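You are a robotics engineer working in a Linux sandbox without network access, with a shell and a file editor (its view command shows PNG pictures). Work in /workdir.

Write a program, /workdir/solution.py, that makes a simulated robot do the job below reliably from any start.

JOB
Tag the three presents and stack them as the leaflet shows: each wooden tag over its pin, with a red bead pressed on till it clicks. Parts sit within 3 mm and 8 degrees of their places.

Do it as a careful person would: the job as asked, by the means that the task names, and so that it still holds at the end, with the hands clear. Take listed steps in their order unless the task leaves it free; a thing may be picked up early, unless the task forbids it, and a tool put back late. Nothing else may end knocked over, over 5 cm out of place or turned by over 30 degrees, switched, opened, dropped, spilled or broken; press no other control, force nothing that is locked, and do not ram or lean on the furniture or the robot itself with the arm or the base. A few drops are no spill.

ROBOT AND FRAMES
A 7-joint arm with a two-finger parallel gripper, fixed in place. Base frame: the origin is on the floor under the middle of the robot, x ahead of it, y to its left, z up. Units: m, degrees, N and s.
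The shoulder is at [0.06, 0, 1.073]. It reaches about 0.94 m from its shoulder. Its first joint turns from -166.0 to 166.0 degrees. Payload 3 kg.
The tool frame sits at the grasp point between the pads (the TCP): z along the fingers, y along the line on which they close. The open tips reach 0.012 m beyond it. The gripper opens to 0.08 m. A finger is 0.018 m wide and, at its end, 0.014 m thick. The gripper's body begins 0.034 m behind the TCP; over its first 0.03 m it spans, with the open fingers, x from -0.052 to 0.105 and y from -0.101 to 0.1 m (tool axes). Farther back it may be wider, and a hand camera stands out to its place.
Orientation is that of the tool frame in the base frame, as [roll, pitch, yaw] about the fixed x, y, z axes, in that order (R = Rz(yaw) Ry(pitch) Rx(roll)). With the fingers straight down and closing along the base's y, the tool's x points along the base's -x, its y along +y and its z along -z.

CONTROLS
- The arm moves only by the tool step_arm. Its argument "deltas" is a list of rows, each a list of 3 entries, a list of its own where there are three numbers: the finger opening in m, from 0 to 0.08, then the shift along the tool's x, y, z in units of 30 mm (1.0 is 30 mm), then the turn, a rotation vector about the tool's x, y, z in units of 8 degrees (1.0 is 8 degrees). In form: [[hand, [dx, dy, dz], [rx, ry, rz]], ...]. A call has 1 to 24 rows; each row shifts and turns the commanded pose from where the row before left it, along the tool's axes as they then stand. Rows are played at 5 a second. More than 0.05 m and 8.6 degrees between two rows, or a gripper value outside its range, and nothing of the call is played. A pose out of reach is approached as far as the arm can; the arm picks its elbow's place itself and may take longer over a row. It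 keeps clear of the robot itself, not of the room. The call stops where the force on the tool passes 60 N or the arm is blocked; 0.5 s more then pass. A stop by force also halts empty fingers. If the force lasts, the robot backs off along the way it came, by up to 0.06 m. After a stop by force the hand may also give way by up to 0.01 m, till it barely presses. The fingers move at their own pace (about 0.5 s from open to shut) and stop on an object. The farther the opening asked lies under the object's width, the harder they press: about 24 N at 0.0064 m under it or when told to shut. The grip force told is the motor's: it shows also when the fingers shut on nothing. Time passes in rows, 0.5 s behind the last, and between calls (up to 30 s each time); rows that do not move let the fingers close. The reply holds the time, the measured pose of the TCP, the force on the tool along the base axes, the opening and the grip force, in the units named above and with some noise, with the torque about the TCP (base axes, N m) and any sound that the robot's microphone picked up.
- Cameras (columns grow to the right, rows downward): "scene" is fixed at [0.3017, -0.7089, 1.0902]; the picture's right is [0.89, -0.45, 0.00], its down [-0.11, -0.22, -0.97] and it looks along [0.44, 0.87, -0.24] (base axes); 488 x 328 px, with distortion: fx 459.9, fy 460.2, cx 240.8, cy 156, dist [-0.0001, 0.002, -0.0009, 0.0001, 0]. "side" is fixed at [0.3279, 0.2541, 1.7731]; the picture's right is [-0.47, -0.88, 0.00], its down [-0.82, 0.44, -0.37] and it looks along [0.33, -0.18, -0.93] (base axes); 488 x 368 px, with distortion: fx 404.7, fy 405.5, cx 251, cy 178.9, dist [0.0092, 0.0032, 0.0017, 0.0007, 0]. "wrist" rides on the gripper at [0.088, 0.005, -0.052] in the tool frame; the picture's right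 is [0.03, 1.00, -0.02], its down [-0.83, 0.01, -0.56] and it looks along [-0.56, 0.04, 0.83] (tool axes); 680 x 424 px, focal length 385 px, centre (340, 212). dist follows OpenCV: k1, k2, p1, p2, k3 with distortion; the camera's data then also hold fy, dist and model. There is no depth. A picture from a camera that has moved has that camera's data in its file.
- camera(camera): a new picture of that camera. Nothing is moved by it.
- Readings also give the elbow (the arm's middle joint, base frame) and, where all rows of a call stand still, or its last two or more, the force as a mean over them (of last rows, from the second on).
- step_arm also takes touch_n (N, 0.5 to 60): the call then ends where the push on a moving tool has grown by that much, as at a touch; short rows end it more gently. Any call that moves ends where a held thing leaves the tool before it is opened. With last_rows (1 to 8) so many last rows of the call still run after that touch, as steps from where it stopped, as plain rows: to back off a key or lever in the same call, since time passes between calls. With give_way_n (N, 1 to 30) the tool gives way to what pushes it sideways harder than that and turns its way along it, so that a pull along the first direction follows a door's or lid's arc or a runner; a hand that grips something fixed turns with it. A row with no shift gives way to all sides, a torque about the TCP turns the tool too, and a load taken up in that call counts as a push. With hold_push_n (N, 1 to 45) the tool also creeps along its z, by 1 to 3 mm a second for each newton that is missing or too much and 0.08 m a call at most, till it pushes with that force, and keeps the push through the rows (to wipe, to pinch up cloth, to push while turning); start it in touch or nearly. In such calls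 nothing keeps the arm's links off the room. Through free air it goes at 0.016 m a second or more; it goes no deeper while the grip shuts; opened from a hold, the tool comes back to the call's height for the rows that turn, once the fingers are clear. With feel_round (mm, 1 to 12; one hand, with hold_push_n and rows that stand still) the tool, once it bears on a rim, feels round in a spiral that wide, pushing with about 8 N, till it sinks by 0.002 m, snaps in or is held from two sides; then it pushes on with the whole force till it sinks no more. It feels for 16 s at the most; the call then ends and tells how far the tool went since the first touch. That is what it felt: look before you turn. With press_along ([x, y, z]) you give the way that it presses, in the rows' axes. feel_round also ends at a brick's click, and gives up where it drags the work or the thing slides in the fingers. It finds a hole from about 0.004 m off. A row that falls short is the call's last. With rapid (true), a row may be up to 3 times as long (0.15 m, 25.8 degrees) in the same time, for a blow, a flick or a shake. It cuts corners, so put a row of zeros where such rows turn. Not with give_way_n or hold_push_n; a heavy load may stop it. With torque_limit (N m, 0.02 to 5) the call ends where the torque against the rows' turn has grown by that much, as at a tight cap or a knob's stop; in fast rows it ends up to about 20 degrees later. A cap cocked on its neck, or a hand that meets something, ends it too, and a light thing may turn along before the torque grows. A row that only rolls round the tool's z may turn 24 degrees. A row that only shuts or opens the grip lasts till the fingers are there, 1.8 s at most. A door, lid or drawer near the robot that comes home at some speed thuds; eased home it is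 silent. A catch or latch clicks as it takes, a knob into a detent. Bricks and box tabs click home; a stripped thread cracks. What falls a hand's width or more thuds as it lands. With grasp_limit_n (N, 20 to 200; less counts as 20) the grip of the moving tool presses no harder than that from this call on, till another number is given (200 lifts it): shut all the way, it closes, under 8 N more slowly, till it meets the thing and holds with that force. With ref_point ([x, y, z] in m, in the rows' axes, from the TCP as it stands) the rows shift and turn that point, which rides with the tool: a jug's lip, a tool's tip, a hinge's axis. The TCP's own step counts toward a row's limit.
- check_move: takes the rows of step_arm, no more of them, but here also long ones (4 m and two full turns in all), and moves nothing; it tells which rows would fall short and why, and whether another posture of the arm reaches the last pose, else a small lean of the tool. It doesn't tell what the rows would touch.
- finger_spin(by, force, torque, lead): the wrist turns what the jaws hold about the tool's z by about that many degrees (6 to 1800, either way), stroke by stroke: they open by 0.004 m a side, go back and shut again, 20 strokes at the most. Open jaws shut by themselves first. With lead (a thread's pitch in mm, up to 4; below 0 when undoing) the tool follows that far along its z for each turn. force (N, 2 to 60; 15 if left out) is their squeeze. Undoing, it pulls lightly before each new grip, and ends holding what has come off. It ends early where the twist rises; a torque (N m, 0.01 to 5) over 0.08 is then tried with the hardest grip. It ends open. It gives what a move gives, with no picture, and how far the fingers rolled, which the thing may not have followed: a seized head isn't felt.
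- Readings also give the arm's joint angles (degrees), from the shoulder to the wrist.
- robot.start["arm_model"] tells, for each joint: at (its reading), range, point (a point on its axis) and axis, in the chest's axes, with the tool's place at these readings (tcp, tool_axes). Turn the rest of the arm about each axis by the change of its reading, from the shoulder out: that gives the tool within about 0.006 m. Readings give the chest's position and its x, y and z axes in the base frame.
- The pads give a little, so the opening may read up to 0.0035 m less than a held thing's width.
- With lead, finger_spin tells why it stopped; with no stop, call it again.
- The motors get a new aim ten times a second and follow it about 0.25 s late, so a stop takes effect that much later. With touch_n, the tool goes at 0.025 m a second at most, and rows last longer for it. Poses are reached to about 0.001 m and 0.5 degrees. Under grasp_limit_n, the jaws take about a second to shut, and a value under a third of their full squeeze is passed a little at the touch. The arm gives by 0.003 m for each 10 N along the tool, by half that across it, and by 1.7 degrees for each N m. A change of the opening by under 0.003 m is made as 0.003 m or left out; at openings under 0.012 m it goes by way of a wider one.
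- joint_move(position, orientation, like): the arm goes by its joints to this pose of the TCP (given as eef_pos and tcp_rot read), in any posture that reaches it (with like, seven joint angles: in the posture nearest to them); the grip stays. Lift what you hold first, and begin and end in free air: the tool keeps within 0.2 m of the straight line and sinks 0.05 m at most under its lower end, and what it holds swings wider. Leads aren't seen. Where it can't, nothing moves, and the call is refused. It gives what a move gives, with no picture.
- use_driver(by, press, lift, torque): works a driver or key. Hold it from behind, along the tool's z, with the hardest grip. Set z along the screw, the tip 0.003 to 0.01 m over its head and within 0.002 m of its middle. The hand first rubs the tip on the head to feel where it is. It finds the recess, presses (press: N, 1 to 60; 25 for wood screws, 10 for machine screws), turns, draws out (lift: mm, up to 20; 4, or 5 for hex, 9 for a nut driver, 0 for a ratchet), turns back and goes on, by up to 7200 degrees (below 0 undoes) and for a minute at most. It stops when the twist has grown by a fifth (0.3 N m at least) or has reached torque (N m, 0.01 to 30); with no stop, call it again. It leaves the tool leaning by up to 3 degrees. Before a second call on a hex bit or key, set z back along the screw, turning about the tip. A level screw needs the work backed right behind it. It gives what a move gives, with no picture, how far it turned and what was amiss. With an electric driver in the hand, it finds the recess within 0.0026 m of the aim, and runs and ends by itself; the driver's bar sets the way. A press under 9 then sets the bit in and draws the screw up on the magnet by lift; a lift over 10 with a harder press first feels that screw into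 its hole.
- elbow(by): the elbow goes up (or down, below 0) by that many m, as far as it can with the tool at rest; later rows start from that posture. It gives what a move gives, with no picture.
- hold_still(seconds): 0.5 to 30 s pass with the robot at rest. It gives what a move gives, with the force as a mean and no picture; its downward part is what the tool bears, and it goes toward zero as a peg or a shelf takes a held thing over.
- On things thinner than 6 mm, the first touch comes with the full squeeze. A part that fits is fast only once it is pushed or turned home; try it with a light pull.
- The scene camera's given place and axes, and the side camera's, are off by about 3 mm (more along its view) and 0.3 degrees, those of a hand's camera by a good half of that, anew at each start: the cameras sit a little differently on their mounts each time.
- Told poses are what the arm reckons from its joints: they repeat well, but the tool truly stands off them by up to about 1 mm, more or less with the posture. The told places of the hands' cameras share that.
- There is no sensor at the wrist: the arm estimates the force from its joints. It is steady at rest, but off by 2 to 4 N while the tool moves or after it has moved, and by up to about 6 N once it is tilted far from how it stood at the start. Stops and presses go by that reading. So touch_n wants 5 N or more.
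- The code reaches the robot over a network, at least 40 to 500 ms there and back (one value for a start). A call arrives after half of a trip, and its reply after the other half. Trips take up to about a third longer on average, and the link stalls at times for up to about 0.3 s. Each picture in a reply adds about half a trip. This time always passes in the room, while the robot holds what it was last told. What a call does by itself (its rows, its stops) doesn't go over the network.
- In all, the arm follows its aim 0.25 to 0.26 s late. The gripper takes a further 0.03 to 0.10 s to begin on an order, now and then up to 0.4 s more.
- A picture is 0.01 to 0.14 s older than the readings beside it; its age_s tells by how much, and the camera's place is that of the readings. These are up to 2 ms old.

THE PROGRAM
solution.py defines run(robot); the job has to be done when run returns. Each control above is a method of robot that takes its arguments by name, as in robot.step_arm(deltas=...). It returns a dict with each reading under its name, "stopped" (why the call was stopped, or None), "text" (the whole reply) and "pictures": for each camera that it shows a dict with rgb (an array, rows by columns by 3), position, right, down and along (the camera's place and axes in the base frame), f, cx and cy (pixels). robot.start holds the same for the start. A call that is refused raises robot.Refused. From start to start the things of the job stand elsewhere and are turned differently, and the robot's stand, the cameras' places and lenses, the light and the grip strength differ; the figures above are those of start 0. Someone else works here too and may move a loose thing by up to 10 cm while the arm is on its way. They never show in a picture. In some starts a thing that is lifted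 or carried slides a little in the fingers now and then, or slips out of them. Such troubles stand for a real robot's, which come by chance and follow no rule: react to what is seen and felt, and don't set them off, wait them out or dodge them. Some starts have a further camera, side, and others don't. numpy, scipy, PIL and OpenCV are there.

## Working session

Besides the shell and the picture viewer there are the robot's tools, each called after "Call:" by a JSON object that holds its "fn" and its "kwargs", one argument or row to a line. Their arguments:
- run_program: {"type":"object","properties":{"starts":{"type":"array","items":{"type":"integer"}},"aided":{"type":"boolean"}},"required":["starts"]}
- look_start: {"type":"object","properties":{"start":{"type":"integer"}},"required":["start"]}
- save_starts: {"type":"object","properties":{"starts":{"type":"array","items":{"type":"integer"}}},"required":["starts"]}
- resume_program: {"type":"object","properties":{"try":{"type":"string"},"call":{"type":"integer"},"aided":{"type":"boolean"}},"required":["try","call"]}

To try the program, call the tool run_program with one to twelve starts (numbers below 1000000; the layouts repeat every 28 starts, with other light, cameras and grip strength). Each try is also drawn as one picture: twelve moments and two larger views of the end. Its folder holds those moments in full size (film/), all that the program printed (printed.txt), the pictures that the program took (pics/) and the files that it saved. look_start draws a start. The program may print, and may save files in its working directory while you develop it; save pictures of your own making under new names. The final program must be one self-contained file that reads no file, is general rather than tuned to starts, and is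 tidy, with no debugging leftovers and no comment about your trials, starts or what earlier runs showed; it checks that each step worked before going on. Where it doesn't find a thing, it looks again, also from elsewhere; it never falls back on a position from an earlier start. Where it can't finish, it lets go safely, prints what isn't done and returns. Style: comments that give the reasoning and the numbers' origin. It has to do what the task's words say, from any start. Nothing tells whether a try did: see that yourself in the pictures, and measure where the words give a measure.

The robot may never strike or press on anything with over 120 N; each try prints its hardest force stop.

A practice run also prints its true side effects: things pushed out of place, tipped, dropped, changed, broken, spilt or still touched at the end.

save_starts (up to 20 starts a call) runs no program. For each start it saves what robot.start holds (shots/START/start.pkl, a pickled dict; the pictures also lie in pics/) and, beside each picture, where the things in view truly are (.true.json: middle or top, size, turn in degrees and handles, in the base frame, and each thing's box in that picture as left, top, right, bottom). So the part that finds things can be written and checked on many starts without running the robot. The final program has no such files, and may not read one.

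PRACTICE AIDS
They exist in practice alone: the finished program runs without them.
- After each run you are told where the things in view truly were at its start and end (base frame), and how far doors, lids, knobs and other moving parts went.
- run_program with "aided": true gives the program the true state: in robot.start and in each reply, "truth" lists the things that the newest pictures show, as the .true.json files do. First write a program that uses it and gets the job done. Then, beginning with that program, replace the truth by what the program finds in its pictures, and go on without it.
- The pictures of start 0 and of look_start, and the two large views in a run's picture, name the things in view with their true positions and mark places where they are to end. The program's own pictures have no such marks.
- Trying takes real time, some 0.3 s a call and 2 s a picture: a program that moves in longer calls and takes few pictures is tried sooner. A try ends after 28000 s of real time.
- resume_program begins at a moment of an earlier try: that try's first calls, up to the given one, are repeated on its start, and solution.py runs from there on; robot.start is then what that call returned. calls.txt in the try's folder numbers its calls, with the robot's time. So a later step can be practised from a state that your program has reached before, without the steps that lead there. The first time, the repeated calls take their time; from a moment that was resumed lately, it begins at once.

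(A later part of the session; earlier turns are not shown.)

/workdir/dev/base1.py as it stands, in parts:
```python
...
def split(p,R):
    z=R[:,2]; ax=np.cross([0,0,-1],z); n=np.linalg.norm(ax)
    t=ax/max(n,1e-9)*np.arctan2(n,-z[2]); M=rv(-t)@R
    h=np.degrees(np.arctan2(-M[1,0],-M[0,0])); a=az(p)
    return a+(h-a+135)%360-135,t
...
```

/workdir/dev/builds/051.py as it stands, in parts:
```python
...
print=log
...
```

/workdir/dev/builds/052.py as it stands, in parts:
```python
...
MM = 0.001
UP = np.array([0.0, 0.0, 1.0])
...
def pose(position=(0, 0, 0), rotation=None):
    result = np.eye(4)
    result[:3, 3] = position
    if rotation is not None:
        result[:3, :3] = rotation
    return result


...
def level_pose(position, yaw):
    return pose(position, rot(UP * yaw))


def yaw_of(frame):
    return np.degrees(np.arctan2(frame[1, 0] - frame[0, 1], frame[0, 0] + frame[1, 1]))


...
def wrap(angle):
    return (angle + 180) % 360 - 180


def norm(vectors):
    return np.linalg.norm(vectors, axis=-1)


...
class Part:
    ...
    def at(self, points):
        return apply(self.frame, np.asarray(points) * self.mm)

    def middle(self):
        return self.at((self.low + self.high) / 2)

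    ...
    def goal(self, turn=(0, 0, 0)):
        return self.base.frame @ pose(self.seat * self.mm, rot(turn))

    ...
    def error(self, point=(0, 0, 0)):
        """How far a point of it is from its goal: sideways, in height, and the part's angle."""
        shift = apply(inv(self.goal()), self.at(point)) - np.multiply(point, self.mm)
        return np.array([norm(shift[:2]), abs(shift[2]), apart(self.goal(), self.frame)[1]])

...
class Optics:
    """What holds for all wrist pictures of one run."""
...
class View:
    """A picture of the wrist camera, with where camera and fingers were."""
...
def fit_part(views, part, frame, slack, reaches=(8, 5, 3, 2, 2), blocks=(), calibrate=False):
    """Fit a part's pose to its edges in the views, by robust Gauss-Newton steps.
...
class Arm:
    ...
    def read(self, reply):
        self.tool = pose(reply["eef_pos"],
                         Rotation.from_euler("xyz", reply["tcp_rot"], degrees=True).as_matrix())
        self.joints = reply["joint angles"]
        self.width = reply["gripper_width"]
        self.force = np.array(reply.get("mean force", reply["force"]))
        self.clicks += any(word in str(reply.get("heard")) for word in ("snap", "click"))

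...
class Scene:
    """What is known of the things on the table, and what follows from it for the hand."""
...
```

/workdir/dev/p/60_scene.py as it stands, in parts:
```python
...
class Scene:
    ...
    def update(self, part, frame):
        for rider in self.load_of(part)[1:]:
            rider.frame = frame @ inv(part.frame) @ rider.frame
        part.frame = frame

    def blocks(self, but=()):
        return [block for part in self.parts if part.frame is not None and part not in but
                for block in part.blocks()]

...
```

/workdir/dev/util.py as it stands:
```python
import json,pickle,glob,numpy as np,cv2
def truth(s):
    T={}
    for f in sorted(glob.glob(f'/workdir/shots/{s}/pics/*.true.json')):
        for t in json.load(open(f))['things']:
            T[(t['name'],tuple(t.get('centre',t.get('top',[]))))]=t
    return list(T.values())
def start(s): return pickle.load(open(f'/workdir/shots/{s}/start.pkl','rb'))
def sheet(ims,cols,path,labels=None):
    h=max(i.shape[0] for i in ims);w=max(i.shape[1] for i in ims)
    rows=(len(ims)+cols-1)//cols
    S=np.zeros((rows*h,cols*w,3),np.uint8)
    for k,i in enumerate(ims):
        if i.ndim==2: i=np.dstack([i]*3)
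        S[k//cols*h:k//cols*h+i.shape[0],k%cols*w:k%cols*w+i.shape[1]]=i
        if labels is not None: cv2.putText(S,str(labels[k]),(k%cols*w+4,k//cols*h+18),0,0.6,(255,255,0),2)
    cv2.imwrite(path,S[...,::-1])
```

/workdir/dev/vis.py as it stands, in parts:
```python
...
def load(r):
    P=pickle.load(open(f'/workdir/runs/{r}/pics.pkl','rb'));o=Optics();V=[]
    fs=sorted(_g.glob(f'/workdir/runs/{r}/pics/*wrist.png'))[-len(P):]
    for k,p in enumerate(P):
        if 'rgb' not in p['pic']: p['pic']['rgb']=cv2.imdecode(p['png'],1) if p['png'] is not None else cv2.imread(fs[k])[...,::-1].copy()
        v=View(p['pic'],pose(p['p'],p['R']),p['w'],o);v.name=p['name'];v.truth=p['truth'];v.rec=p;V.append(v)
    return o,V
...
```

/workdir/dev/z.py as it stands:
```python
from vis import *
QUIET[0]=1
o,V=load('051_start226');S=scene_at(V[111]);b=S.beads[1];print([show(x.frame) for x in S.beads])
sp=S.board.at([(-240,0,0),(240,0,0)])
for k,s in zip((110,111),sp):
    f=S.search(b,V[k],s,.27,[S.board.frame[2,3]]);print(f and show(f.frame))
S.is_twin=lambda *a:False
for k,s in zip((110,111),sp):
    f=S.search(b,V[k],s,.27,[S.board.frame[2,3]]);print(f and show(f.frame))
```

Call:
{"fn": "run_program", "kwargs": {
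  "starts": [246,247,248,249,250,251,252,253,254,255,256,257]
}}

```text
start 246: the program ran to its end; ended at 480 s after 289 calls; force stops 0; side effects: none; picture: runs/052_start246/film.png
truly, at the start (base frame, m): big brown present middle [0.507, 0.428, 0.779], turned 25.0 degrees; slim green present middle [0.31, 0.544, 0.779], turned -63.0 degrees; starry present middle [0.253, 0.727, 0.776], turned -140.0 degrees; reindeer tag middle [0.78, 0.271, 0.761], turned 165.0 degrees; nutcracker tag middle [0.721, 0.318, 0.761], turned 153.0 degrees; candy cane tag middle [0.672, 0.371, 0.761], turned -44.0 degrees; red bead middle [0.596, 0.25, 0.76], turned 103.0 degrees; red bead middle [0.704, 0.1, 0.751], turned -19.0 degrees; red bead middle [0.665, 0.139, 0.76], turned -1.0 degrees
truly, at the end (base frame, m): big brown present middle [0.452, 0.455, 0.779], turned 12.0 degrees; slim green present middle [0.454, 0.456, 0.821], turned 12.0 degrees; starry present middle [0.534, 0.472, 0.821], turned 12.0 degrees; reindeer tag middle [0.38, 0.444, 0.795], turned 12.0 degrees; nutcracker tag middle [0.453, 0.459, 0.838], turned 12.0 degrees; candy cane tag middle [0.533, 0.476, 0.838], turned 12.0 degrees; red bead middle [0.377, 0.456, 0.805], turned 92.0 degrees; red bead middle [0.527, 0.506, 0.847], turned 120.0 degrees; red bead middle [0.445, 0.496, 0.847], turned 108.0 degrees; tagging board middle [0.51, 0.442, 0.752], turned -44.0 degrees; tagging leaflet middle [0.709, 0.691, 0.876], turned -52.0 degrees
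Done: the presents are stacked and tagged, and all three beads have clicked.

start 247: the program ran to its end; ended at 399 s after 247 calls; force stops 0; side effects: none; picture: runs/052_start247/film.png
truly, at the start (base frame, m): big brown present middle [0.488, 0.386, 0.78], turned -94.0 degrees; slim green present middle [0.33, 0.464, 0.78], turned 24.0 degrees; starry present middle [0.431, 0.586, 0.78], turned -132.0 degrees; reindeer tag middle [0.839, 0.179, 0.762], turned -29.0 degrees; nutcracker tag middle [0.773, 0.235, 0.762], turned -34.0 degrees; candy cane tag middle [0.708, 0.282, 0.762], turned 139.0 degrees; red bead middle [0.661, 0.183, 0.76], turned -119.0 degrees; red bead middle [0.79, 0.107, 0.76], turned -76.0 degrees; red bead middle [0.761, 0.304, 0.76], turned 78.0 degrees; tagging board middle [0.544, 0.343, 0.752], turned -40.0 degrees; tumbler middle [0.12, 0.686, 0.79], turned 16.0 degrees; tagging leaflet middle [0.612, 0.694, 0.876], turned -43.0 degrees
truly, at the end (base frame, m): big brown present middle [0.489, 0.386, 0.78], turned -94.0 degrees; slim green present middle [0.489, 0.384, 0.824], turned -94.0 degrees; starry present middle [0.482, 0.299, 0.824], turned -94.0 degrees; reindeer tag middle [0.498, 0.46, 0.797], turned -94.0 degrees; nutcracker tag middle [0.492, 0.384, 0.841], turned -94.0 degrees; candy cane tag middle [0.486, 0.3, 0.841], turned -94.0 degrees; red bead middle [0.511, 0.461, 0.807], turned -113.0 degrees; red bead middle [0.531, 0.381, 0.851], turned -89.0 degrees; red bead middle [0.518, 0.297, 0.851], turned 89.0 degrees; tagging board middle [0.544, 0.343, 0.752], turned -40.0 degrees; spray bottle middle [0.844, 0.454, 0.879], turned 84.0 degrees; tagging leaflet middle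 [0.612, 0.694, 0.876], turned -43.0 degrees
Done: the presents are stacked and tagged, and all three beads have clicked.

start 248: the program ran to its end; ended at 602 s after 292 calls; force stops 0; side effects: none; picture: runs/052_start248/film.png
truly, at the start (base frame, m): big brown present middle [0.515, 0.439, 0.767], turned -96.0 degrees; slim green present middle [0.451, 0.63, 0.767], turned 138.0 degrees; starry present middle [0.31, 0.637, 0.767], turned -36.0 degrees; reindeer tag middle [0.816, 0.234, 0.749], turned 143.0 degrees; nutcracker tag middle [0.76, 0.297, 0.749], turned -54.0 degrees; candy cane tag middle [0.717, 0.345, 0.749], turned 115.0 degrees; red bead middle [0.652, 0.217, 0.748], turned 155.0 degrees; red bead middle [0.842, 0.172, 0.739], turned 25.0 degrees; red bead middle [0.804, 0.145, 0.739], turned 8.0 degrees; tagging board middle [0.567, 0.439, 0.74], turned -50.0 degrees
truly, at the end (base frame, m): big brown present middle [0.515, 0.438, 0.767], turned -96.0 degrees; slim green present middle [0.515, 0.435, 0.81], turned -96.0 degrees; starry present middle [0.505, 0.353, 0.81], turned -97.0 degrees; reindeer tag middle [0.527, 0.51, 0.784], turned -96.0 degrees; nutcracker tag middle [0.519, 0.435, 0.827], turned -97.0 degrees; candy cane tag middle [0.509, 0.352, 0.827], turned -97.0 degrees; red bead middle [0.54, 0.51, 0.794], turned -112.0 degrees; red bead middle [0.539, 0.349, 0.837], turned 147.0 degrees; red bead middle [0.556, 0.43, 0.837], turned 130.0 degrees; tagging board middle [0.567, 0.439, 0.74], turned -50.0 degrees; tagging leaflet middle [0.764, 0.707, 0.864], turned -41.0 degrees
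Trying again: the green present slipped out of the fingers.
Trying again: the green present slipped out of the fingers.
Done: the presents are stacked and tagged, and all three beads have clicked.

start 249: the program ran to its end; ended at 510 s after 307 calls; force stops 0; side effects: none; picture: runs/052_start249/film.png
truly, at the start (base frame, m): big brown present middle [0.801, 0.129, 0.781], turned 8.0 degrees; slim green present middle [0.701, 0.428, 0.781], turned -67.0 degrees; starry present middle [0.8, 0.493, 0.779], turned -155.0 degrees; reindeer tag middle [0.833, -0.205, 0.762], turned 115.0 degrees; nutcracker tag middle [0.821, -0.124, 0.762], turned 91.0 degrees; candy cane tag middle [0.819, -0.048, 0.762], turned 103.0 degrees; red bead middle [0.722, -0.268, 0.752], turned -127.0 degrees; red bead middle [0.669, -0.099, 0.761], turned 68.0 degrees; red bead middle [0.677, -0.039, 0.761], turned -164.0 degrees
truly, at the end (base frame, m): big brown present middle [0.734, 0.13, 0.781], turned 9.0 degrees; slim green present middle [0.737, 0.13, 0.824], turned 9.0 degrees; starry present middle [0.819, 0.143, 0.824], turned 9.0 degrees; reindeer tag middle [0.661, 0.123, 0.798], turned 9.0 degrees; nutcracker tag middle [0.737, 0.133, 0.841], turned 9.0 degrees; candy cane tag middle [0.818, 0.147, 0.841], turned 9.0 degrees; red bead middle [0.813, 0.178, 0.851], turned 12.0 degrees; red bead middle [0.73, 0.171, 0.851], turned 87.0 degrees; red bead middle [0.658, 0.136, 0.808], turned -145.0 degrees; tagging board middle [0.752, 0.111, 0.753], turned -87.0 degrees; tagging leaflet middle [1.054, 0.158, 0.877], turned -92.0 degrees
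Trying again: the red bead isn't where it was.
Done: the presents are stacked and tagged, and all three beads have clicked.

start 250: the program ran to its end; ended at 381 s after 236 calls; force stops 0; side effects: none; picture: runs/052_start250/film.png
truly, at the start (base frame, m): big brown present middle [0.564, 0.408, 0.786], turned -119.0 degrees; slim green present middle [0.335, 0.598, 0.786], turned 103.0 degrees; starry present middle [0.443, 0.716, 0.786], turned -44.0 degrees; reindeer tag middle [0.802, 0.13, 0.767], turned 123.0 degrees; nutcracker tag middle [0.755, 0.194, 0.767], turned -37.0 degrees; candy cane tag middle [0.71, 0.257, 0.767], turned 143.0 degrees; red bead middle [0.565, 0.168, 0.766], turned 107.0 degrees; red bead middle [0.726, 0.039, 0.766], turned -104.0 degrees; red bead middle [0.665, 0.175, 0.766], turned 98.0 degrees; tagging board middle [0.572, 0.373, 0.757], turned -58.0 degrees
truly, at the end (base frame, m): big brown present middle [0.564, 0.408, 0.786], turned -119.0 degrees; slim green present middle [0.562, 0.405, 0.829], turned -119.0 degrees; starry present middle [0.521, 0.33, 0.829], turned -119.0 degrees; reindeer tag middle [0.604, 0.471, 0.803], turned -119.0 degrees; nutcracker tag middle [0.566, 0.404, 0.847], turned -120.0 degrees; candy cane tag middle [0.525, 0.329, 0.847], turned -119.0 degrees; red bead middle [0.616, 0.465, 0.813], turned 2.0 degrees; red bead middle [0.553, 0.313, 0.857], turned 28.0 degrees; red bead middle [0.599, 0.384, 0.857], turned 113.0 degrees; tagging board middle [0.572, 0.373, 0.757], turned -58.0 degrees; tagging leaflet middle [0.826, 0.528, 0.882], turned -63.0 degrees
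Done: the presents are stacked and tagged, and all three beads have clicked.

start 251: the program ran to its end; ended at 467 s after 297 calls; force stops 0; side effects: none; picture: runs/052_start251/film.png
truly, at the start (base frame, m): big brown present middle [0.473, 0.537, 0.771], turned -44.0 degrees; slim green present middle [0.317, 0.736, 0.771], turned -39.0 degrees; starry present middle [0.247, 0.768, 0.771], turned -46.0 degrees; reindeer tag middle [0.706, 0.317, 0.752], turned -61.0 degrees; nutcracker tag middle [0.649, 0.376, 0.752], turned -58.0 degrees; candy cane tag middle [0.604, 0.434, 0.752], turned -52.0 degrees; red bead middle [0.609, 0.204, 0.751], turned 34.0 degrees; red bead middle [0.605, 0.265, 0.751], turned -107.0 degrees; red bead middle [0.498, 0.303, 0.751], turned 87.0 degrees
truly, at the end (base frame, m): big brown present middle [0.44, 0.6, 0.771], turned -41.0 degrees; slim green present middle [0.442, 0.596, 0.814], turned -41.0 degrees; starry present middle [0.504, 0.542, 0.814], turned -41.0 degrees; reindeer tag middle [0.386, 0.652, 0.788], turned -41.0 degrees; nutcracker tag middle [0.444, 0.6, 0.831], turned -42.0 degrees; candy cane tag middle [0.506, 0.544, 0.831], turned -41.0 degrees; red bead middle [0.395, 0.662, 0.798], turned 51.0 degrees; red bead middle [0.528, 0.569, 0.841], turned -114.0 degrees; red bead middle [0.47, 0.628, 0.841], turned 102.0 degrees; tagging board middle [0.444, 0.52, 0.742], turned -48.0 degrees; tagging leaflet middle [0.585, 0.853, 0.867], turned -56.0 degrees
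Done: the presents are stacked and tagged, and all three beads have clicked.

start 252: the program ran to its end; ended at 406 s after 252 calls; force stops 0; side effects: none; picture: runs/052_start252/film.png
truly, at the start (base frame, m): big brown present middle [0.661, 0.105, 0.772], turned -175.0 degrees; slim green present middle [0.641, 0.31, 0.772], turned 40.0 degrees; starry present middle [0.77, 0.433, 0.772], turned -6.0 degrees; reindeer tag middle [0.758, -0.227, 0.754], turned -84.0 degrees; nutcracker tag middle [0.751, -0.148, 0.754], turned -90.0 degrees; candy cane tag middle [0.751, -0.082, 0.754], turned -89.0 degrees; red bead middle [0.644, -0.218, 0.753], turned 16.0 degrees; red bead middle [0.572, -0.1, 0.753], turned 144.0 degrees; red bead middle [0.635, -0.126, 0.753], turned 122.0 degrees; tagging board middle [0.691, 0.085, 0.745], turned -90.0 degrees
truly, at the end (base frame, m): big brown present middle [0.661, 0.105, 0.772], turned -176.0 degrees; slim green present middle [0.659, 0.104, 0.815], turned -176.0 degrees; starry present middle [0.577, 0.097, 0.815], turned -176.0 degrees; reindeer tag middle [0.733, 0.106, 0.789], turned -176.0 degrees; nutcracker tag middle [0.659, 0.1, 0.831], turned -176.0 degrees; candy cane tag middle [0.577, 0.093, 0.831], turned -176.0 degrees; red bead middle [0.579, 0.062, 0.841], turned 32.0 degrees; red bead middle [0.662, 0.063, 0.841], turned 36.0 degrees; red bead middle [0.735, 0.094, 0.799], turned 138.0 degrees; tagging board middle [0.691, 0.085, 0.745], turned -90.0 degrees; tagging leaflet middle [1.003, 0.184, 0.87], turned -89.0 degrees
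Trying again: the red bead isn't where it was.
Done: the presents are stacked and tagged, and all three beads have clicked.

start 253: the program ran to its end; ended at 418 s after 223 calls; force stops 0; side effects: none; picture: runs/052_start253/film.png
truly, at the start (base frame, m): big brown present middle [0.407, 0.495, 0.778], turned 134.0 degrees; slim green present middle [0.242, 0.648, 0.778], turned 31.0 degrees; starry present middle [0.296, 0.786, 0.776], turned -156.0 degrees; reindeer tag middle [0.75, 0.228, 0.76], turned 127.0 degrees; nutcracker tag middle [0.699, 0.296, 0.76], turned 119.0 degrees; candy cane tag middle [0.646, 0.347, 0.76], turned 122.0 degrees; red bead middle [0.624, 0.191, 0.758], turned -137.0 degrees; red bead middle [0.552, 0.191, 0.758], turned -34.0 degrees; red bead middle [0.509, 0.235, 0.758], turned -128.0 degrees; tagging board middle [0.491, 0.442, 0.75], turned -50.0 degrees
truly, at the end (base frame, m): big brown present middle [0.412, 0.494, 0.778], turned 134.0 degrees; slim green present middle [0.41, 0.496, 0.822], turned 135.0 degrees; starry present middle [0.352, 0.556, 0.822], turned 135.0 degrees; reindeer tag middle [0.461, 0.437, 0.795], turned 134.0 degrees; nutcracker tag middle [0.408, 0.493, 0.839], turned 135.0 degrees; candy cane tag middle [0.35, 0.553, 0.839], turned 134.0 degrees; red bead middle [0.327, 0.531, 0.849], turned -85.0 degrees; red bead middle [0.452, 0.427, 0.805], turned -112.0 degrees; red bead middle [0.38, 0.466, 0.849], turned 144.0 degrees; tagging board middle [0.497, 0.439, 0.75], turned -49.0 degrees; tagging leaflet middle [0.694, 0.69, 0.874], turned -40.0 degrees
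Done: the presents are stacked and tagged, and all three beads have clicked.

start 254: the program ran to its end; ended at 471 s after 309 calls; force stops 0; side effects: none; picture: runs/052_start254/film.png
truly, at the start (base frame, m): big brown present middle [0.31, 0.387, 0.784], turned -174.0 degrees; slim green present middle [0.135, 0.502, 0.784], turned 170.0 degrees; starry present middle [0.008, 0.635, 0.784], turned 8.0 degrees; reindeer tag middle [0.639, 0.439, 0.766], turned -28.0 degrees; nutcracker tag middle [0.555, 0.449, 0.766], turned -174.0 degrees; candy cane tag middle [0.485, 0.469, 0.766], turned 178.0 degrees; red bead middle [0.467, 0.306, 0.764], turned -117.0 degrees; red bead middle [0.673, 0.367, 0.756], turned 151.0 degrees; red bead middle [0.57, 0.309, 0.764], turned 43.0 degrees; tagging board middle [0.316, 0.454, 0.756], turned -14.0 degrees; tagging leaflet middle [0.387, 0.743, 0.881], turned -4.0 degrees
truly, at the end (base frame, m): big brown present middle [0.303, 0.407, 0.784], turned -170.0 degrees; slim green present middle [0.3, 0.407, 0.825], turned -170.0 degrees; starry present middle [0.221, 0.393, 0.825], turned -170.0 degrees; reindeer tag middle [0.374, 0.415, 0.8], turned -171.0 degrees; nutcracker tag middle [0.301, 0.403, 0.842], turned -171.0 degrees; candy cane tag middle [0.222, 0.389, 0.842], turned -170.0 degrees; red bead middle [0.378, 0.403, 0.81], turned -27.0 degrees; red bead middle [0.227, 0.359, 0.852], turned -63.0 degrees; red bead middle [0.307, 0.366, 0.852], turned 133.0 degrees; tagging board middle [0.316, 0.454, 0.756], turned -14.0 degrees; tagging leaflet middle [0.387, 0.743, 0.881], turned -4.0 degrees
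Done: the presents are stacked and tagged, and all three beads have clicked.

start 255: the program ran to its end; ended at 739 s after 409 calls; force stops 0; side effects: none; picture: runs/052_start255/film.png
truly, at the start (base frame, m): big brown present middle [0.665, 0.41, 0.774], turned -67.0 degrees; slim green present middle [0.532, 0.588, 0.774], turned 132.0 degrees; starry present middle [0.403, 0.7, 0.771], turned -81.0 degrees; reindeer tag middle [0.849, 0.156, 0.756], turned 127.0 degrees; nutcracker tag middle [0.797, 0.212, 0.756], turned -24.0 degrees; candy cane tag middle [0.761, 0.272, 0.756], turned -66.0 degrees; red bead middle [0.634, 0.145, 0.755], turned 141.0 degrees; red bead middle [0.768, 0.121, 0.755], turned -157.0 degrees; red bead middle [0.731, 0.2, 0.755], turned 18.0 degrees
truly, at the end (base frame, m): big brown present middle [0.636, 0.454, 0.774], turned -59.0 degrees; slim green present middle [0.637, 0.45, 0.816], turned -58.0 degrees; starry present middle [0.679, 0.381, 0.816], turned -59.0 degrees; reindeer tag middle [0.602, 0.518, 0.791], turned -59.0 degrees; nutcracker tag middle [0.64, 0.452, 0.833], turned -58.0 degrees; candy cane tag middle [0.682, 0.384, 0.833], turned -59.0 degrees; red bead middle [0.612, 0.525, 0.801], turned 37.0 degrees; red bead middle [0.708, 0.399, 0.843], turned -141.0 degrees; red bead middle [0.672, 0.472, 0.843], turned 35.0 degrees; tagging board middle [0.627, 0.385, 0.747], turned -58.0 degrees; tagging leaflet middle [0.82, 0.657, 0.871], turned -56.0 degrees
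Trying again: the arm was stopped (stopped in row 2: the held thing left the tool; the commanded pose is now the measured one).
Done: the presents are stacked and tagged, and all three beads have clicked.

start 256: the program ran to its end; ended at 557 s after 343 calls; force stops 0; side effects: none; picture: runs/052_start256/film.png
truly, at the start (base frame, m): big brown present middle [0.473, 0.604, 0.78], turned 165.0 degrees; slim green present middle [0.309, 0.665, 0.78], turned 163.0 degrees; starry present middle [0.207, 0.83, 0.78], turned 75.0 degrees; reindeer tag middle [0.738, 0.442, 0.762], turned -47.0 degrees; nutcracker tag middle [0.672, 0.486, 0.762], turned -19.0 degrees; candy cane tag middle [0.616, 0.518, 0.762], turned 142.0 degrees; red bead middle [0.677, 0.314, 0.761], turned -110.0 degrees; red bead middle [0.551, 0.365, 0.761], turned 20.0 degrees; red bead middle [0.578, 0.378, 0.761], turned 58.0 degrees; tagging board middle [0.447, 0.555, 0.753], turned -32.0 degrees
truly, at the end (base frame, m): big brown present middle [0.443, 0.622, 0.78], turned 165.0 degrees; slim green present middle [0.44, 0.623, 0.822], turned 165.0 degrees; starry present middle [0.363, 0.643, 0.822], turned 166.0 degrees; reindeer tag middle [0.511, 0.601, 0.797], turned 165.0 degrees; nutcracker tag middle [0.439, 0.62, 0.838], turned 166.0 degrees; candy cane tag middle [0.361, 0.64, 0.838], turned 166.0 degrees; red bead middle [0.354, 0.61, 0.848], turned 19.0 degrees; red bead middle [0.43, 0.583, 0.848], turned -93.0 degrees; red bead middle [0.509, 0.587, 0.806], turned 130.0 degrees; tagging board middle [0.447, 0.555, 0.753], turned -32.0 degrees; tagging leaflet middle [0.633, 0.803, 0.878], turned -41.0 degrees
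Trying again: the green present isn't where it was.
Done: the presents are stacked and tagged, and all three beads have clicked.

start 257: the program ran to its end; ended at 520 s after 290 calls; force stops 0; side effects: none; picture: runs/052_start257/film.png
truly, at the start (base frame, m): big brown present middle [0.447, 0.506, 0.78], turned 20.0 degrees; slim green present middle [0.243, 0.844, 0.771], turned -37.0 degrees; starry present middle [0.381, 0.704, 0.78], turned 180.0 degrees; reindeer tag middle [0.752, 0.305, 0.762], turned -58.0 degrees; nutcracker tag middle [0.7, 0.361, 0.762], turned 137.0 degrees; candy cane tag middle [0.653, 0.412, 0.762], turned -74.0 degrees; red bead middle [0.684, 0.259, 0.761], turned 12.0 degrees; red bead middle [0.554, 0.292, 0.761], turned 90.0 degrees; red bead middle [0.711, 0.223, 0.761], turned -76.0 degrees
truly, at the end (base frame, m): big brown present middle [0.448, 0.507, 0.78], turned 20.0 degrees; slim green present middle [0.451, 0.507, 0.821], turned 20.0 degrees; starry present middle [0.526, 0.533, 0.821], turned 20.0 degrees; reindeer tag middle [0.38, 0.486, 0.796], turned 18.0 degrees; nutcracker tag middle [0.449, 0.511, 0.838], turned 20.0 degrees; candy cane tag middle [0.525, 0.536, 0.838], turned 20.0 degrees; red bead middle [0.437, 0.545, 0.847], turned 32.0 degrees; red bead middle [0.374, 0.498, 0.806], turned 81.0 degrees; red bead middle [0.515, 0.565, 0.847], turned 65.0 degrees; tagging board middle [0.497, 0.495, 0.753], turned -46.0 degrees; tagging leaflet middle [0.739, 0.696, 0.877], turned -36.0 degrees
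Trying again: the candy cane tag slipped out of the fingers.
Done: the presents are stacked and tagged, and all three beads have clicked.
```

```bash
cd /workdir/dev; cmp ../solution.py builds/052.py && echo same; cat > chk.py <<'E'
import numpy as np,sys
from vis import *
# brown, green, starry, reindeer, nutcracker, candy: x y z yaw ; then three beads x y z (mm)
D={246:"452 455 779 12 454 456 821 12 534 472 821 12 380 444 795 12 453 459 838 12 533 476 838 12 377 456 805 527 506 847 445 496 847",
247:"489 386 780 -94 489 384 824 -94 482 299 824 -94 498 460 797 -94 492 384 841 -94 486 300 841 -94 511 461 807 531 381 851 518 297 851",
248:"515 438 767 -96 515 435 810 -96 505 353 810 -97 527 510 784 -96 519 435 827 -97 509 352 827 -97 540 510 794 539 349 837 556 430 837",
249:"734 130 781 9 737 130 824 9 819 143 824 9 661 123 798 9 737 133 841 9 818 147 841 9 813 178 851 730 171 851 658 136 808",
250:"564 408 786 -119 562 405 829 -119 521 330 829 -119 604 471 803 -119 566 404 847 -120 525 329 847 -119 616 465 813 553 313 857 599 384 857",
251:"440 600 771 -41 442 596 814 -41 504 542 814 -41 386 652 788 -41 444 600 831 -42 506 544 831 -41 395 662 798 528 569 841 470 628 841",
252:"661 105 772 -176 659 104 815 -176 577 97 815 -176 733 106 789 -176 659 100 831 -176 577 93 831 -176 579 62 841 662 63 841 735 94 799",
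253:"412 494 778 134 410 496 822 135 352 556 822 135 461 437 795 134 408 493 839 135 350 553 839 134 327 531 849 452 427 805 380 466 849",
254:"303 407 784 -170 300 407 825 -170 221 393 825 -170 374 415 800 -171 301 403 842 -171 222 389 842 -170 378 403 810 227 359 852 307 366 852",
255:"636 454 774 -59 637 450 816 -58 679 381 816 -59 602 518 791 -59 640 452 833 -58 682 384 833 -59 612 525 801 708 399 843 672 472 843",
256:"443 622 780 165 440 623 822 165 363 643 822 166 511 601 797 165 439 620 838 166 361 640 838 166 354 610 848 430 583 848 509 587 806",
257:"448 507 780 20 451 507 821 20 526 533 821 20 380 486 796 18 449 511 838 20 525 536 838 20 437 545 847 374 498 806 515 565 847"}
from scipy.optimize import minimize_scalar
for k,t in D.items():
    v=np.array(t.split(),float);P=v[:24].reshape(6,4);B=v[24:].reshape(3,3)
    def errs(s):
        S=Scene()
        for p in S.parts: p.mm=s*MM
        S.brown.frame=level_pose((P[0,:3]+UP*16.5*s)*MM,P[0,3]);E=[]
        for i,p in enumerate(S.parts[1:],1):
            p.frame=p.goal()
            c=(p.at(-UP*16.5) if i<3 else p.middle())*1e3
            E.append(norm(c-P[i,:3]) if i<6 else norm(c-B).min())
        return np.array(E)
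    s=minimize_scalar(lambda s:(errs(s)**2).sum(),bounds=(.9,1.05)).x
    print(k,'size %.3f'%s,np.round(errs(s),1),'max turn',np.abs(wrap(P[1:,3]-P[0,3])).max())
E
python3 chk.py; ls ../runs/052_start255/film | tail -4; python3 - <<'E'
import cv2,numpy as np
ims=[]
for k in range(246,258):
    im=cv2.imread(f'/workdir/runs/052_start{k}/film.png')[400:600,960:1280]
    im=cv2.resize(im,None,fx=1.25,fy=1.25,interpolation=cv2.INTER_CUBIC);cv2.putText(im,str(k),(330,240),0,.7,(0,255,255),2);ims.append(im)
cv2.imwrite('/workdir/v/end052.png',np.vstack([np.hstack(ims[i:i+4]) for i in (0,4,8)]))
E
```

```text
same
246 size 0.935 [0.9 0.6 1.3 0.8 0.3 0.4 1.2 0.3] max turn 0.0
247 size 0.969 [1.  1.  0.6 1.2 1.2 1.1 1.1 1. ] max turn 0.0
248 size 0.954 [0.3 1.1 0.6 0.5 0.9 0.6 1.1 2.2] max turn 1.0
249 size 0.954 [0.5 0.5 0.5 1.6 0.2 0.9 1.1 0.8] max turn 0.0
250 size 0.975 [1.1 1.6 0.8 0.5 0.8 1.  1.3 0.8] max turn 1.0
251 size 0.960 [2.1 1.8 1.3 1.4 2.8 0.5 2.  1.3] max turn 1.0
252 size 0.944 [1.3 2.3 0.5 1.2 2.5 1.3 1.1 2.3] max turn 0.0
253 size 0.966 [0.5 0.9 1.  0.7 1.2 0.8 1.1 1.5] max turn 1.0
254 size 0.927 [0.9 0.9 0.9 0.5 0.5 1.  0.8 0.7] max turn 1.0
255 size 0.938 [1.7 0.8 0.4 1.8 0.6 1.4 1.4 1.6] max turn 1.0
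256 size 0.928 [0.5 1.  1.2 1.2 0.8 0.5 0.6 0.9] max turn 1.0
257 size 0.918 [1.1 2.3 0.9 0.4 2.7 1.2 1.  2.4] max turn 2.0
08_350s.png
09_491s.png
10_615s.png
11_739s.png
```

View /workdir/v/end052.png

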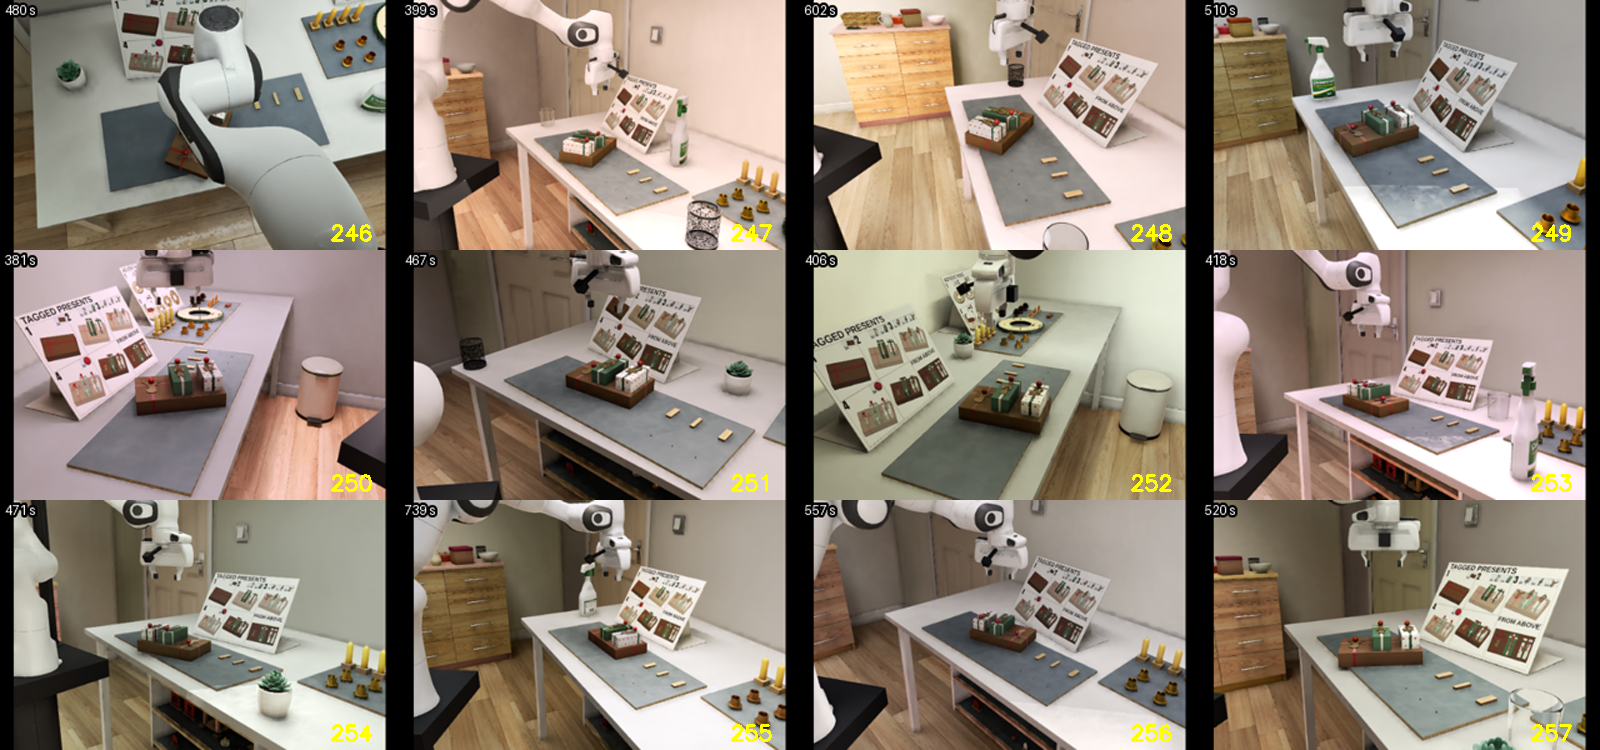

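View /workdir/runs/052_start255/film.png

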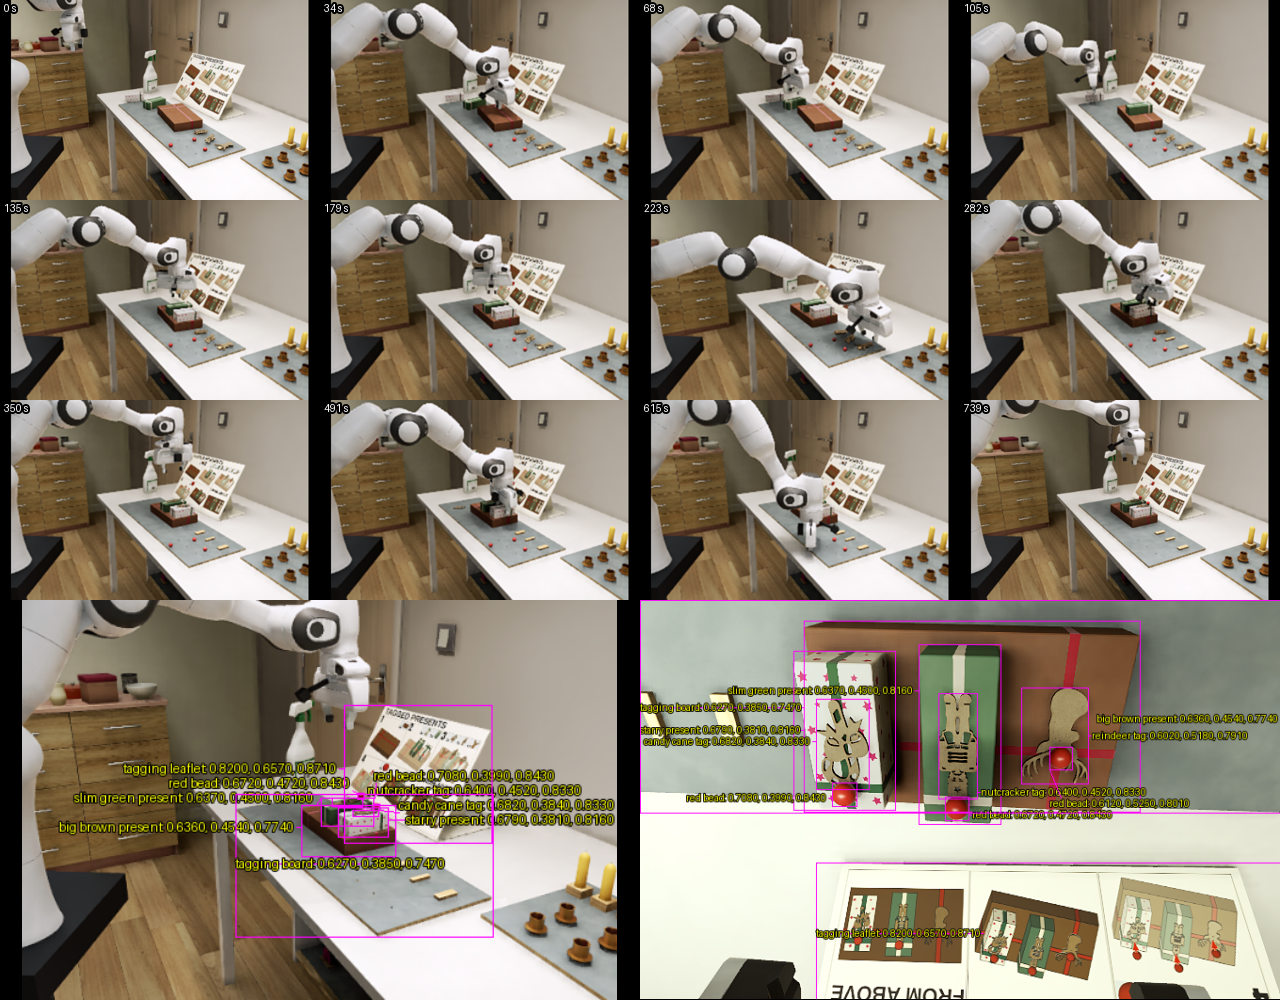

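```bash
cd /workdir/dev; cat pv.py; ls ../runs/052_start257/pics | tail -3; cat ../runs/052_start257/pics/$(ls ../runs/052_start257/pics | grep json | tail -1); echo; grep -n "class View" -A32 p/40_view.py; grep -n "def fit_part" -A12 p/40_view.py; grep -n "left the tool" -B3 -A3 ../runs/052_start255/calls.txt | cut -c1-220
```

```text
# pv.py RUN [k1 k2 ...] : pictures of a clean run (list if none given)
import sys,glob,json,cv2,numpy as np
from util import sheet
d='/workdir/runs/'+sys.argv[1];fs=sorted(glob.glob(d+'/pics/*wrist.png'))
C=[l.split()[:2] for l in open(d+'/calls.txt') if 'camera' in l]
if len(sys.argv)==2:
    print(' | '.join(f"{k} #{C[k-1][0]} {np.int32(np.array(json.load(open(f[:-3]+'json'))['position'])*1e3).tolist()}" for k,f in enumerate(fs) if 0<k<=len(C) and k<72))
else:
    ks=[int(k) for k in sys.argv[2:]];z=1 if len(ks)<5 else .66 if len(ks)<13 else .5
    sheet([cv2.resize(np.uint8(255*(cv2.imread(fs[k])[...,::-1]/255)**.7),None,fx=z,fy=z,interpolation=cv2.INTER_AREA) for k in ks],int(2/z+.05),'../v/a.png',ks)
327_wrist.png
329_wrist.json
329_wrist.png
{"position": [0.4179, 0.6374, 1.0316], "right": [0.9257, 0.3654, -0.0973], "down": [0.3502, -0.7316, 0.585], "along": [0.1426, -0.5756, -0.8051], "f": 389.0, "cx": 340.0, "cy": 212.0, "age_s": 0.038}
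13:class View:
14-    """A picture of the wrist camera, with where camera and fingers were."""
15-
16-    def __init__(self, picture, tool, opening, optics):
17-        self.rgb = np.asarray(picture["rgb"])
18-        axes = np.c_[picture["right"], picture["down"], picture["along"]]
19-        self.told = pose(picture["position"], Rotation.from_matrix(axes).as_matrix())
20-        self.f = float(picture["f"])
21-        self.centre = np.array([picture["cx"], picture["cy"]]) - 0.5    # as a pixel index
22-        self.size = np.array(self.rgb.shape[1::-1])
23-        self.tool, self.optics = tool, optics
24-        self.arm_error = np.zeros(3)
25-        self.in_the_way = finger_blocks(tool, opening, grow=3)
26-
27-    @property
28-    def camera(self):
29-        return shifted(self.told @ self.optics.correction, self.arm_error)
30-
31-    def project(self, points):
32-        local = apply(inv(self.camera), points)
33-        return self.f * local[..., :2] / np.maximum(local[..., 2:], 1e-4) + self.centre
34-
35-    def shows(self, points, blocks=()):
36-        pixels, eye = self.project(points), self.camera[:3, 3]
37-        shown = ((pixels > 4) & (pixels < self.size - 5)).all(-1)
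38-        for block in (*self.in_the_way, *blocks):
39-            shown &= ~block.hides(eye, points)
40-        return shown
41-
42-    def colours(self, pixels):
43-        rows_columns = np.moveaxis(pixels[..., ::-1], -1, 0)
44-        planes = [ndimage.map_coordinates(self.rgb[..., k], rows_columns, np.float32,
45-                                          order=1, mode="nearest") for k in range(3)]
103:def fit_part(views, part, frame, slack, reaches=(8, 5, 3, 2, 2), blocks=(), calibrate=False):
104-    """Fit a part's pose to its edges in the views, by robust Gauss-Newton steps.
105-
106-    `slack` tells how far the pose may differ from `frame` (three shifts in mm and
107-    three turns in degrees, base axes). With `calibrate`, the camera's mounting and
108-    the part's size are fitted too, and each view may be off by the arm's own error.
109-    """
110-    optics, prior = views[0].optics, frame
111-    spread = np.r_[np.array(slack[:3]) * MM, slack[3:]]
112-    if calibrate:
113-        # The robot's data: mounting off by 2 mm (more along the view) and 0.2 degrees;
114-        # tool poses off by up to 1 mm, though much alike nearby. Sizes differ by some percent.
115-        spread = np.r_[spread, 0.05, np.array([2, 2, 3]) * MM, [0.2] * 3,
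```

```bash
cd /workdir/dev; cat > chk2.py <<'E'
import json,glob,sys
src=open('chk.py').read().split('for k,t in D.items')[0];exec(src)
QUIET[0]=1
def views(run,n):
    out=[];o=Optics()
    for f in sorted(glob.glob(f'/workdir/runs/{run}/pics/*wrist.png'))[-n:]:
        p=json.load(open(f[:-3]+'json'));p['rgb']=cv2.imread(f)[...,::-1].copy()
        out.append(View(p,pose((0,0,-5)),.08,o))
    return out
for k,t in D.items():
    v=np.array(t.split(),float);P=v[:24].reshape(6,4);V=views(f'052_start{k}',1);best=None
    for s in np.arange(.91,.99,.005):
        S=Scene()
        for p in S.parts: p.mm=s*MM
        S.brown.frame=level_pose((P[0,:3]+UP*16.5*s)*MM,P[0,3])
        for p in S.parts[1:]: p.frame=p.goal();p.placed=True
        f=fit_part(V,S.brown,S.brown.frame,(5,5,.5,.001,.001,2),(8,5,3,2,2),S.blocks([S.brown]))
        if best is None or f.evidence>best[0].evidence: best=f,S,s
    f,S,s=best;S.update(S.brown,f.frame);E=[]
    for p in S.parts[1:6]:
        g=fit_part(V,p,p.frame,(5,5,.001,.001,.001,5),(6,4,3,2,2),S.blocks([p]));S.update(p,g.frame)
        e=p.error((p.low+p.high)/2);E.append('%.1f/%.1f(%.2f)'%(e[0]*1e3,e[2],g.score))
    print(k,'%.3f'%s,'yaw %.2f'%yaw_of(S.brown.frame),*E)
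E
python3 chk2.py; python3 - <<'E'
L=open('/workdir/runs/052_start255/calls.txt').read().split('\n');print(len(L),L[200][:200])
E
```

```text
246 0.925 yaw 12.18 0.2/0.2(0.96) 0.8/0.1(0.93) 0.5/0.3(0.99) 0.3/0.0(0.99) 0.3/0.3(0.95)
247 0.960 yaw -93.88 0.3/0.2(1.00) 1.2/0.1(0.93) 0.2/0.2(1.00) 0.7/0.3(0.99) 0.4/0.1(0.97)
248 0.940 yaw -96.24 0.6/0.2(1.00) 1.7/0.4(0.94) 0.2/0.1(0.99) 0.3/0.2(1.00) 0.1/0.3(0.96)
249 0.960 yaw 9.03 1.0/0.1(1.00) 0.5/0.1(0.93) 0.5/0.0(0.98) 0.4/0.3(0.99) 0.3/0.4(0.94)
250 0.985 yaw -119.05 0.7/0.1(0.99) 0.4/0.1(0.90) 0.1/0.5(0.99) 1.1/0.4(1.00) 0.3/0.3(0.95)
251 0.965 yaw -41.03 1.3/0.2(0.96) 1.5/0.2(0.97) 0.3/0.2(0.98) 1.0/0.2(0.99) 0.6/0.3(0.95)
252 0.930 yaw -175.61 0.6/0.1(0.79) 1.6/0.0(0.16) 0.3/0.2(1.00) 0.7/0.1(1.00) 0.6/4.9(0.57)
253 0.965 yaw 134.00 0.5/0.7(1.00) 1.0/0.4(0.96) 0.2/0.0(0.96) 0.7/0.1(1.00) 0.3/0.3(0.92)
254 0.945 yaw -170.26 0.8/0.2(1.00) 1.5/0.5(0.93) 0.6/0.6(1.00) 0.2/0.1(1.00) 0.2/0.3(0.96)
255 0.940 yaw -58.77 0.8/0.3(0.89) 1.1/0.0(0.92) 0.4/0.2(0.99) 0.3/0.3(0.99) 0.7/0.2(0.98)
256 0.920 yaw 165.50 0.7/0.2(1.00) 0.1/0.5(0.91) 0.5/0.3(0.98) 0.9/0.8(1.00) 1.0/0.5(0.98)
257 0.910 yaw 19.72 0.6/0.5(1.00) 1.7/0.1(0.93) 0.2/1.9(1.00) 0.6/0.2(1.00) 0.1/0.0(0.99)
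410 201 355.6 s step_arm
```

```bash
cd /workdir/dev; n=$(ls ../runs/052_start252/pics/*wrist.png | wc -l); python3 pv.py 052_start252 $((n-4)) $((n-3)) $((n-2)) $((n-1)); tail -8 ../runs/052_start252/calls.txt; sed "s/^for k,t in D.items():/for k,t in [(252,D[252])]:/; s/V=views(f'052_start{k}',1)/V=views(f'052_start{k}',2)[:1]/" chk2.py > z.py; python3 z.py
```

```text
245 394.4 s step_arm
246 396.0 s step_arm
247 397.2 s step_arm
248 399.4 s step_arm
249 399.5 s camera
250 404.2 s step_arm
251 404.3 s camera
252 406.4 s step_arm
252 0.940 yaw -175.66 0.7/0.0(1.00) 1.8/0.8(0.91) 0.1/0.3(1.00) 0.4/0.1(1.00) 0.4/0.2(0.99)
```

View /workdir/v/a.png

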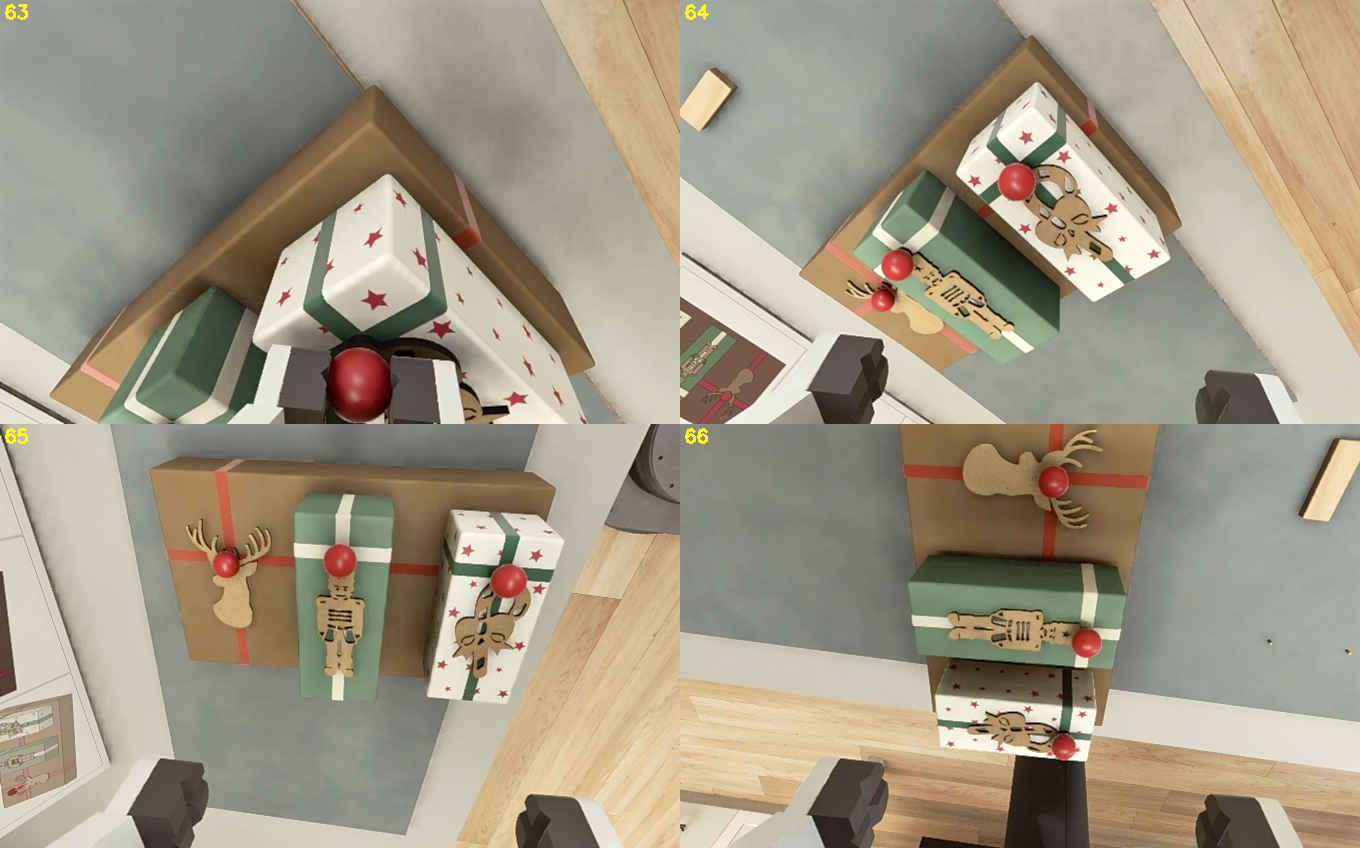

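```bash
cd /workdir/dev; grep camera ../runs/052_start255/calls.txt | awk '{printf "%d:%s ", NR, $2}' | cut -c250-900; echo; python3 pv.py 052_start255 50 51 52 53 54 55 56 57 58 59 60 61; cmp ../solution.py ../runs/052_start257/solution.py && echo identical; grep -n -i -E "truth|open\(|pickle|debug|trial|earlier run|start [0-9]|TODO|import " ../solution.py; awk 'length>100' ../solution.py | wc -l
```

```text
06.5 32:211.3 33:219.7 34:222.7 35:228.9 36:238.9 37:243.0 38:247.0 39:252.5 40:266.2 41:269.4 42:276.0 43:287.7 44:297.0 45:302.6 46:306.2 47:310.5 48:316.7 49:320.7 50:330.0 51:336.0 52:343.1 53:349.9 54:360.6 55:367.6 56:371.5 57:392.4 58:401.8 59:413.0 60:429.9 61:439.9 62:448.5 63:457.1 64:460.8 65:464.2 66:467.1 67:470.9 68:474.4 69:483.0 70:486.8 71:493.3 72:495.5 73:505.0 74:512.2 75:519.0 76:530.5 77:533.9 78:542.7 79:552.3 80:562.5 81:567.6 82:575.6 83:580.5 84:588.4 85:594.0 86:601.1 87:608.9 88:611.7 89:617.7 90:622.2 91:627.5 92:633.3 93:654.7 94:657.4 95:663.4 96:666.9 97:675.0 98:680.5 99:695.8 100:698.3 101:704.4 102:707.7 103:

identical
16:import collections
17:import contextlib
18:import itertools
20:import cv2
21:import numpy as np
22:from scipy import fft, ndimage
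23:from scipy.spatial.transform import Rotation
0
```

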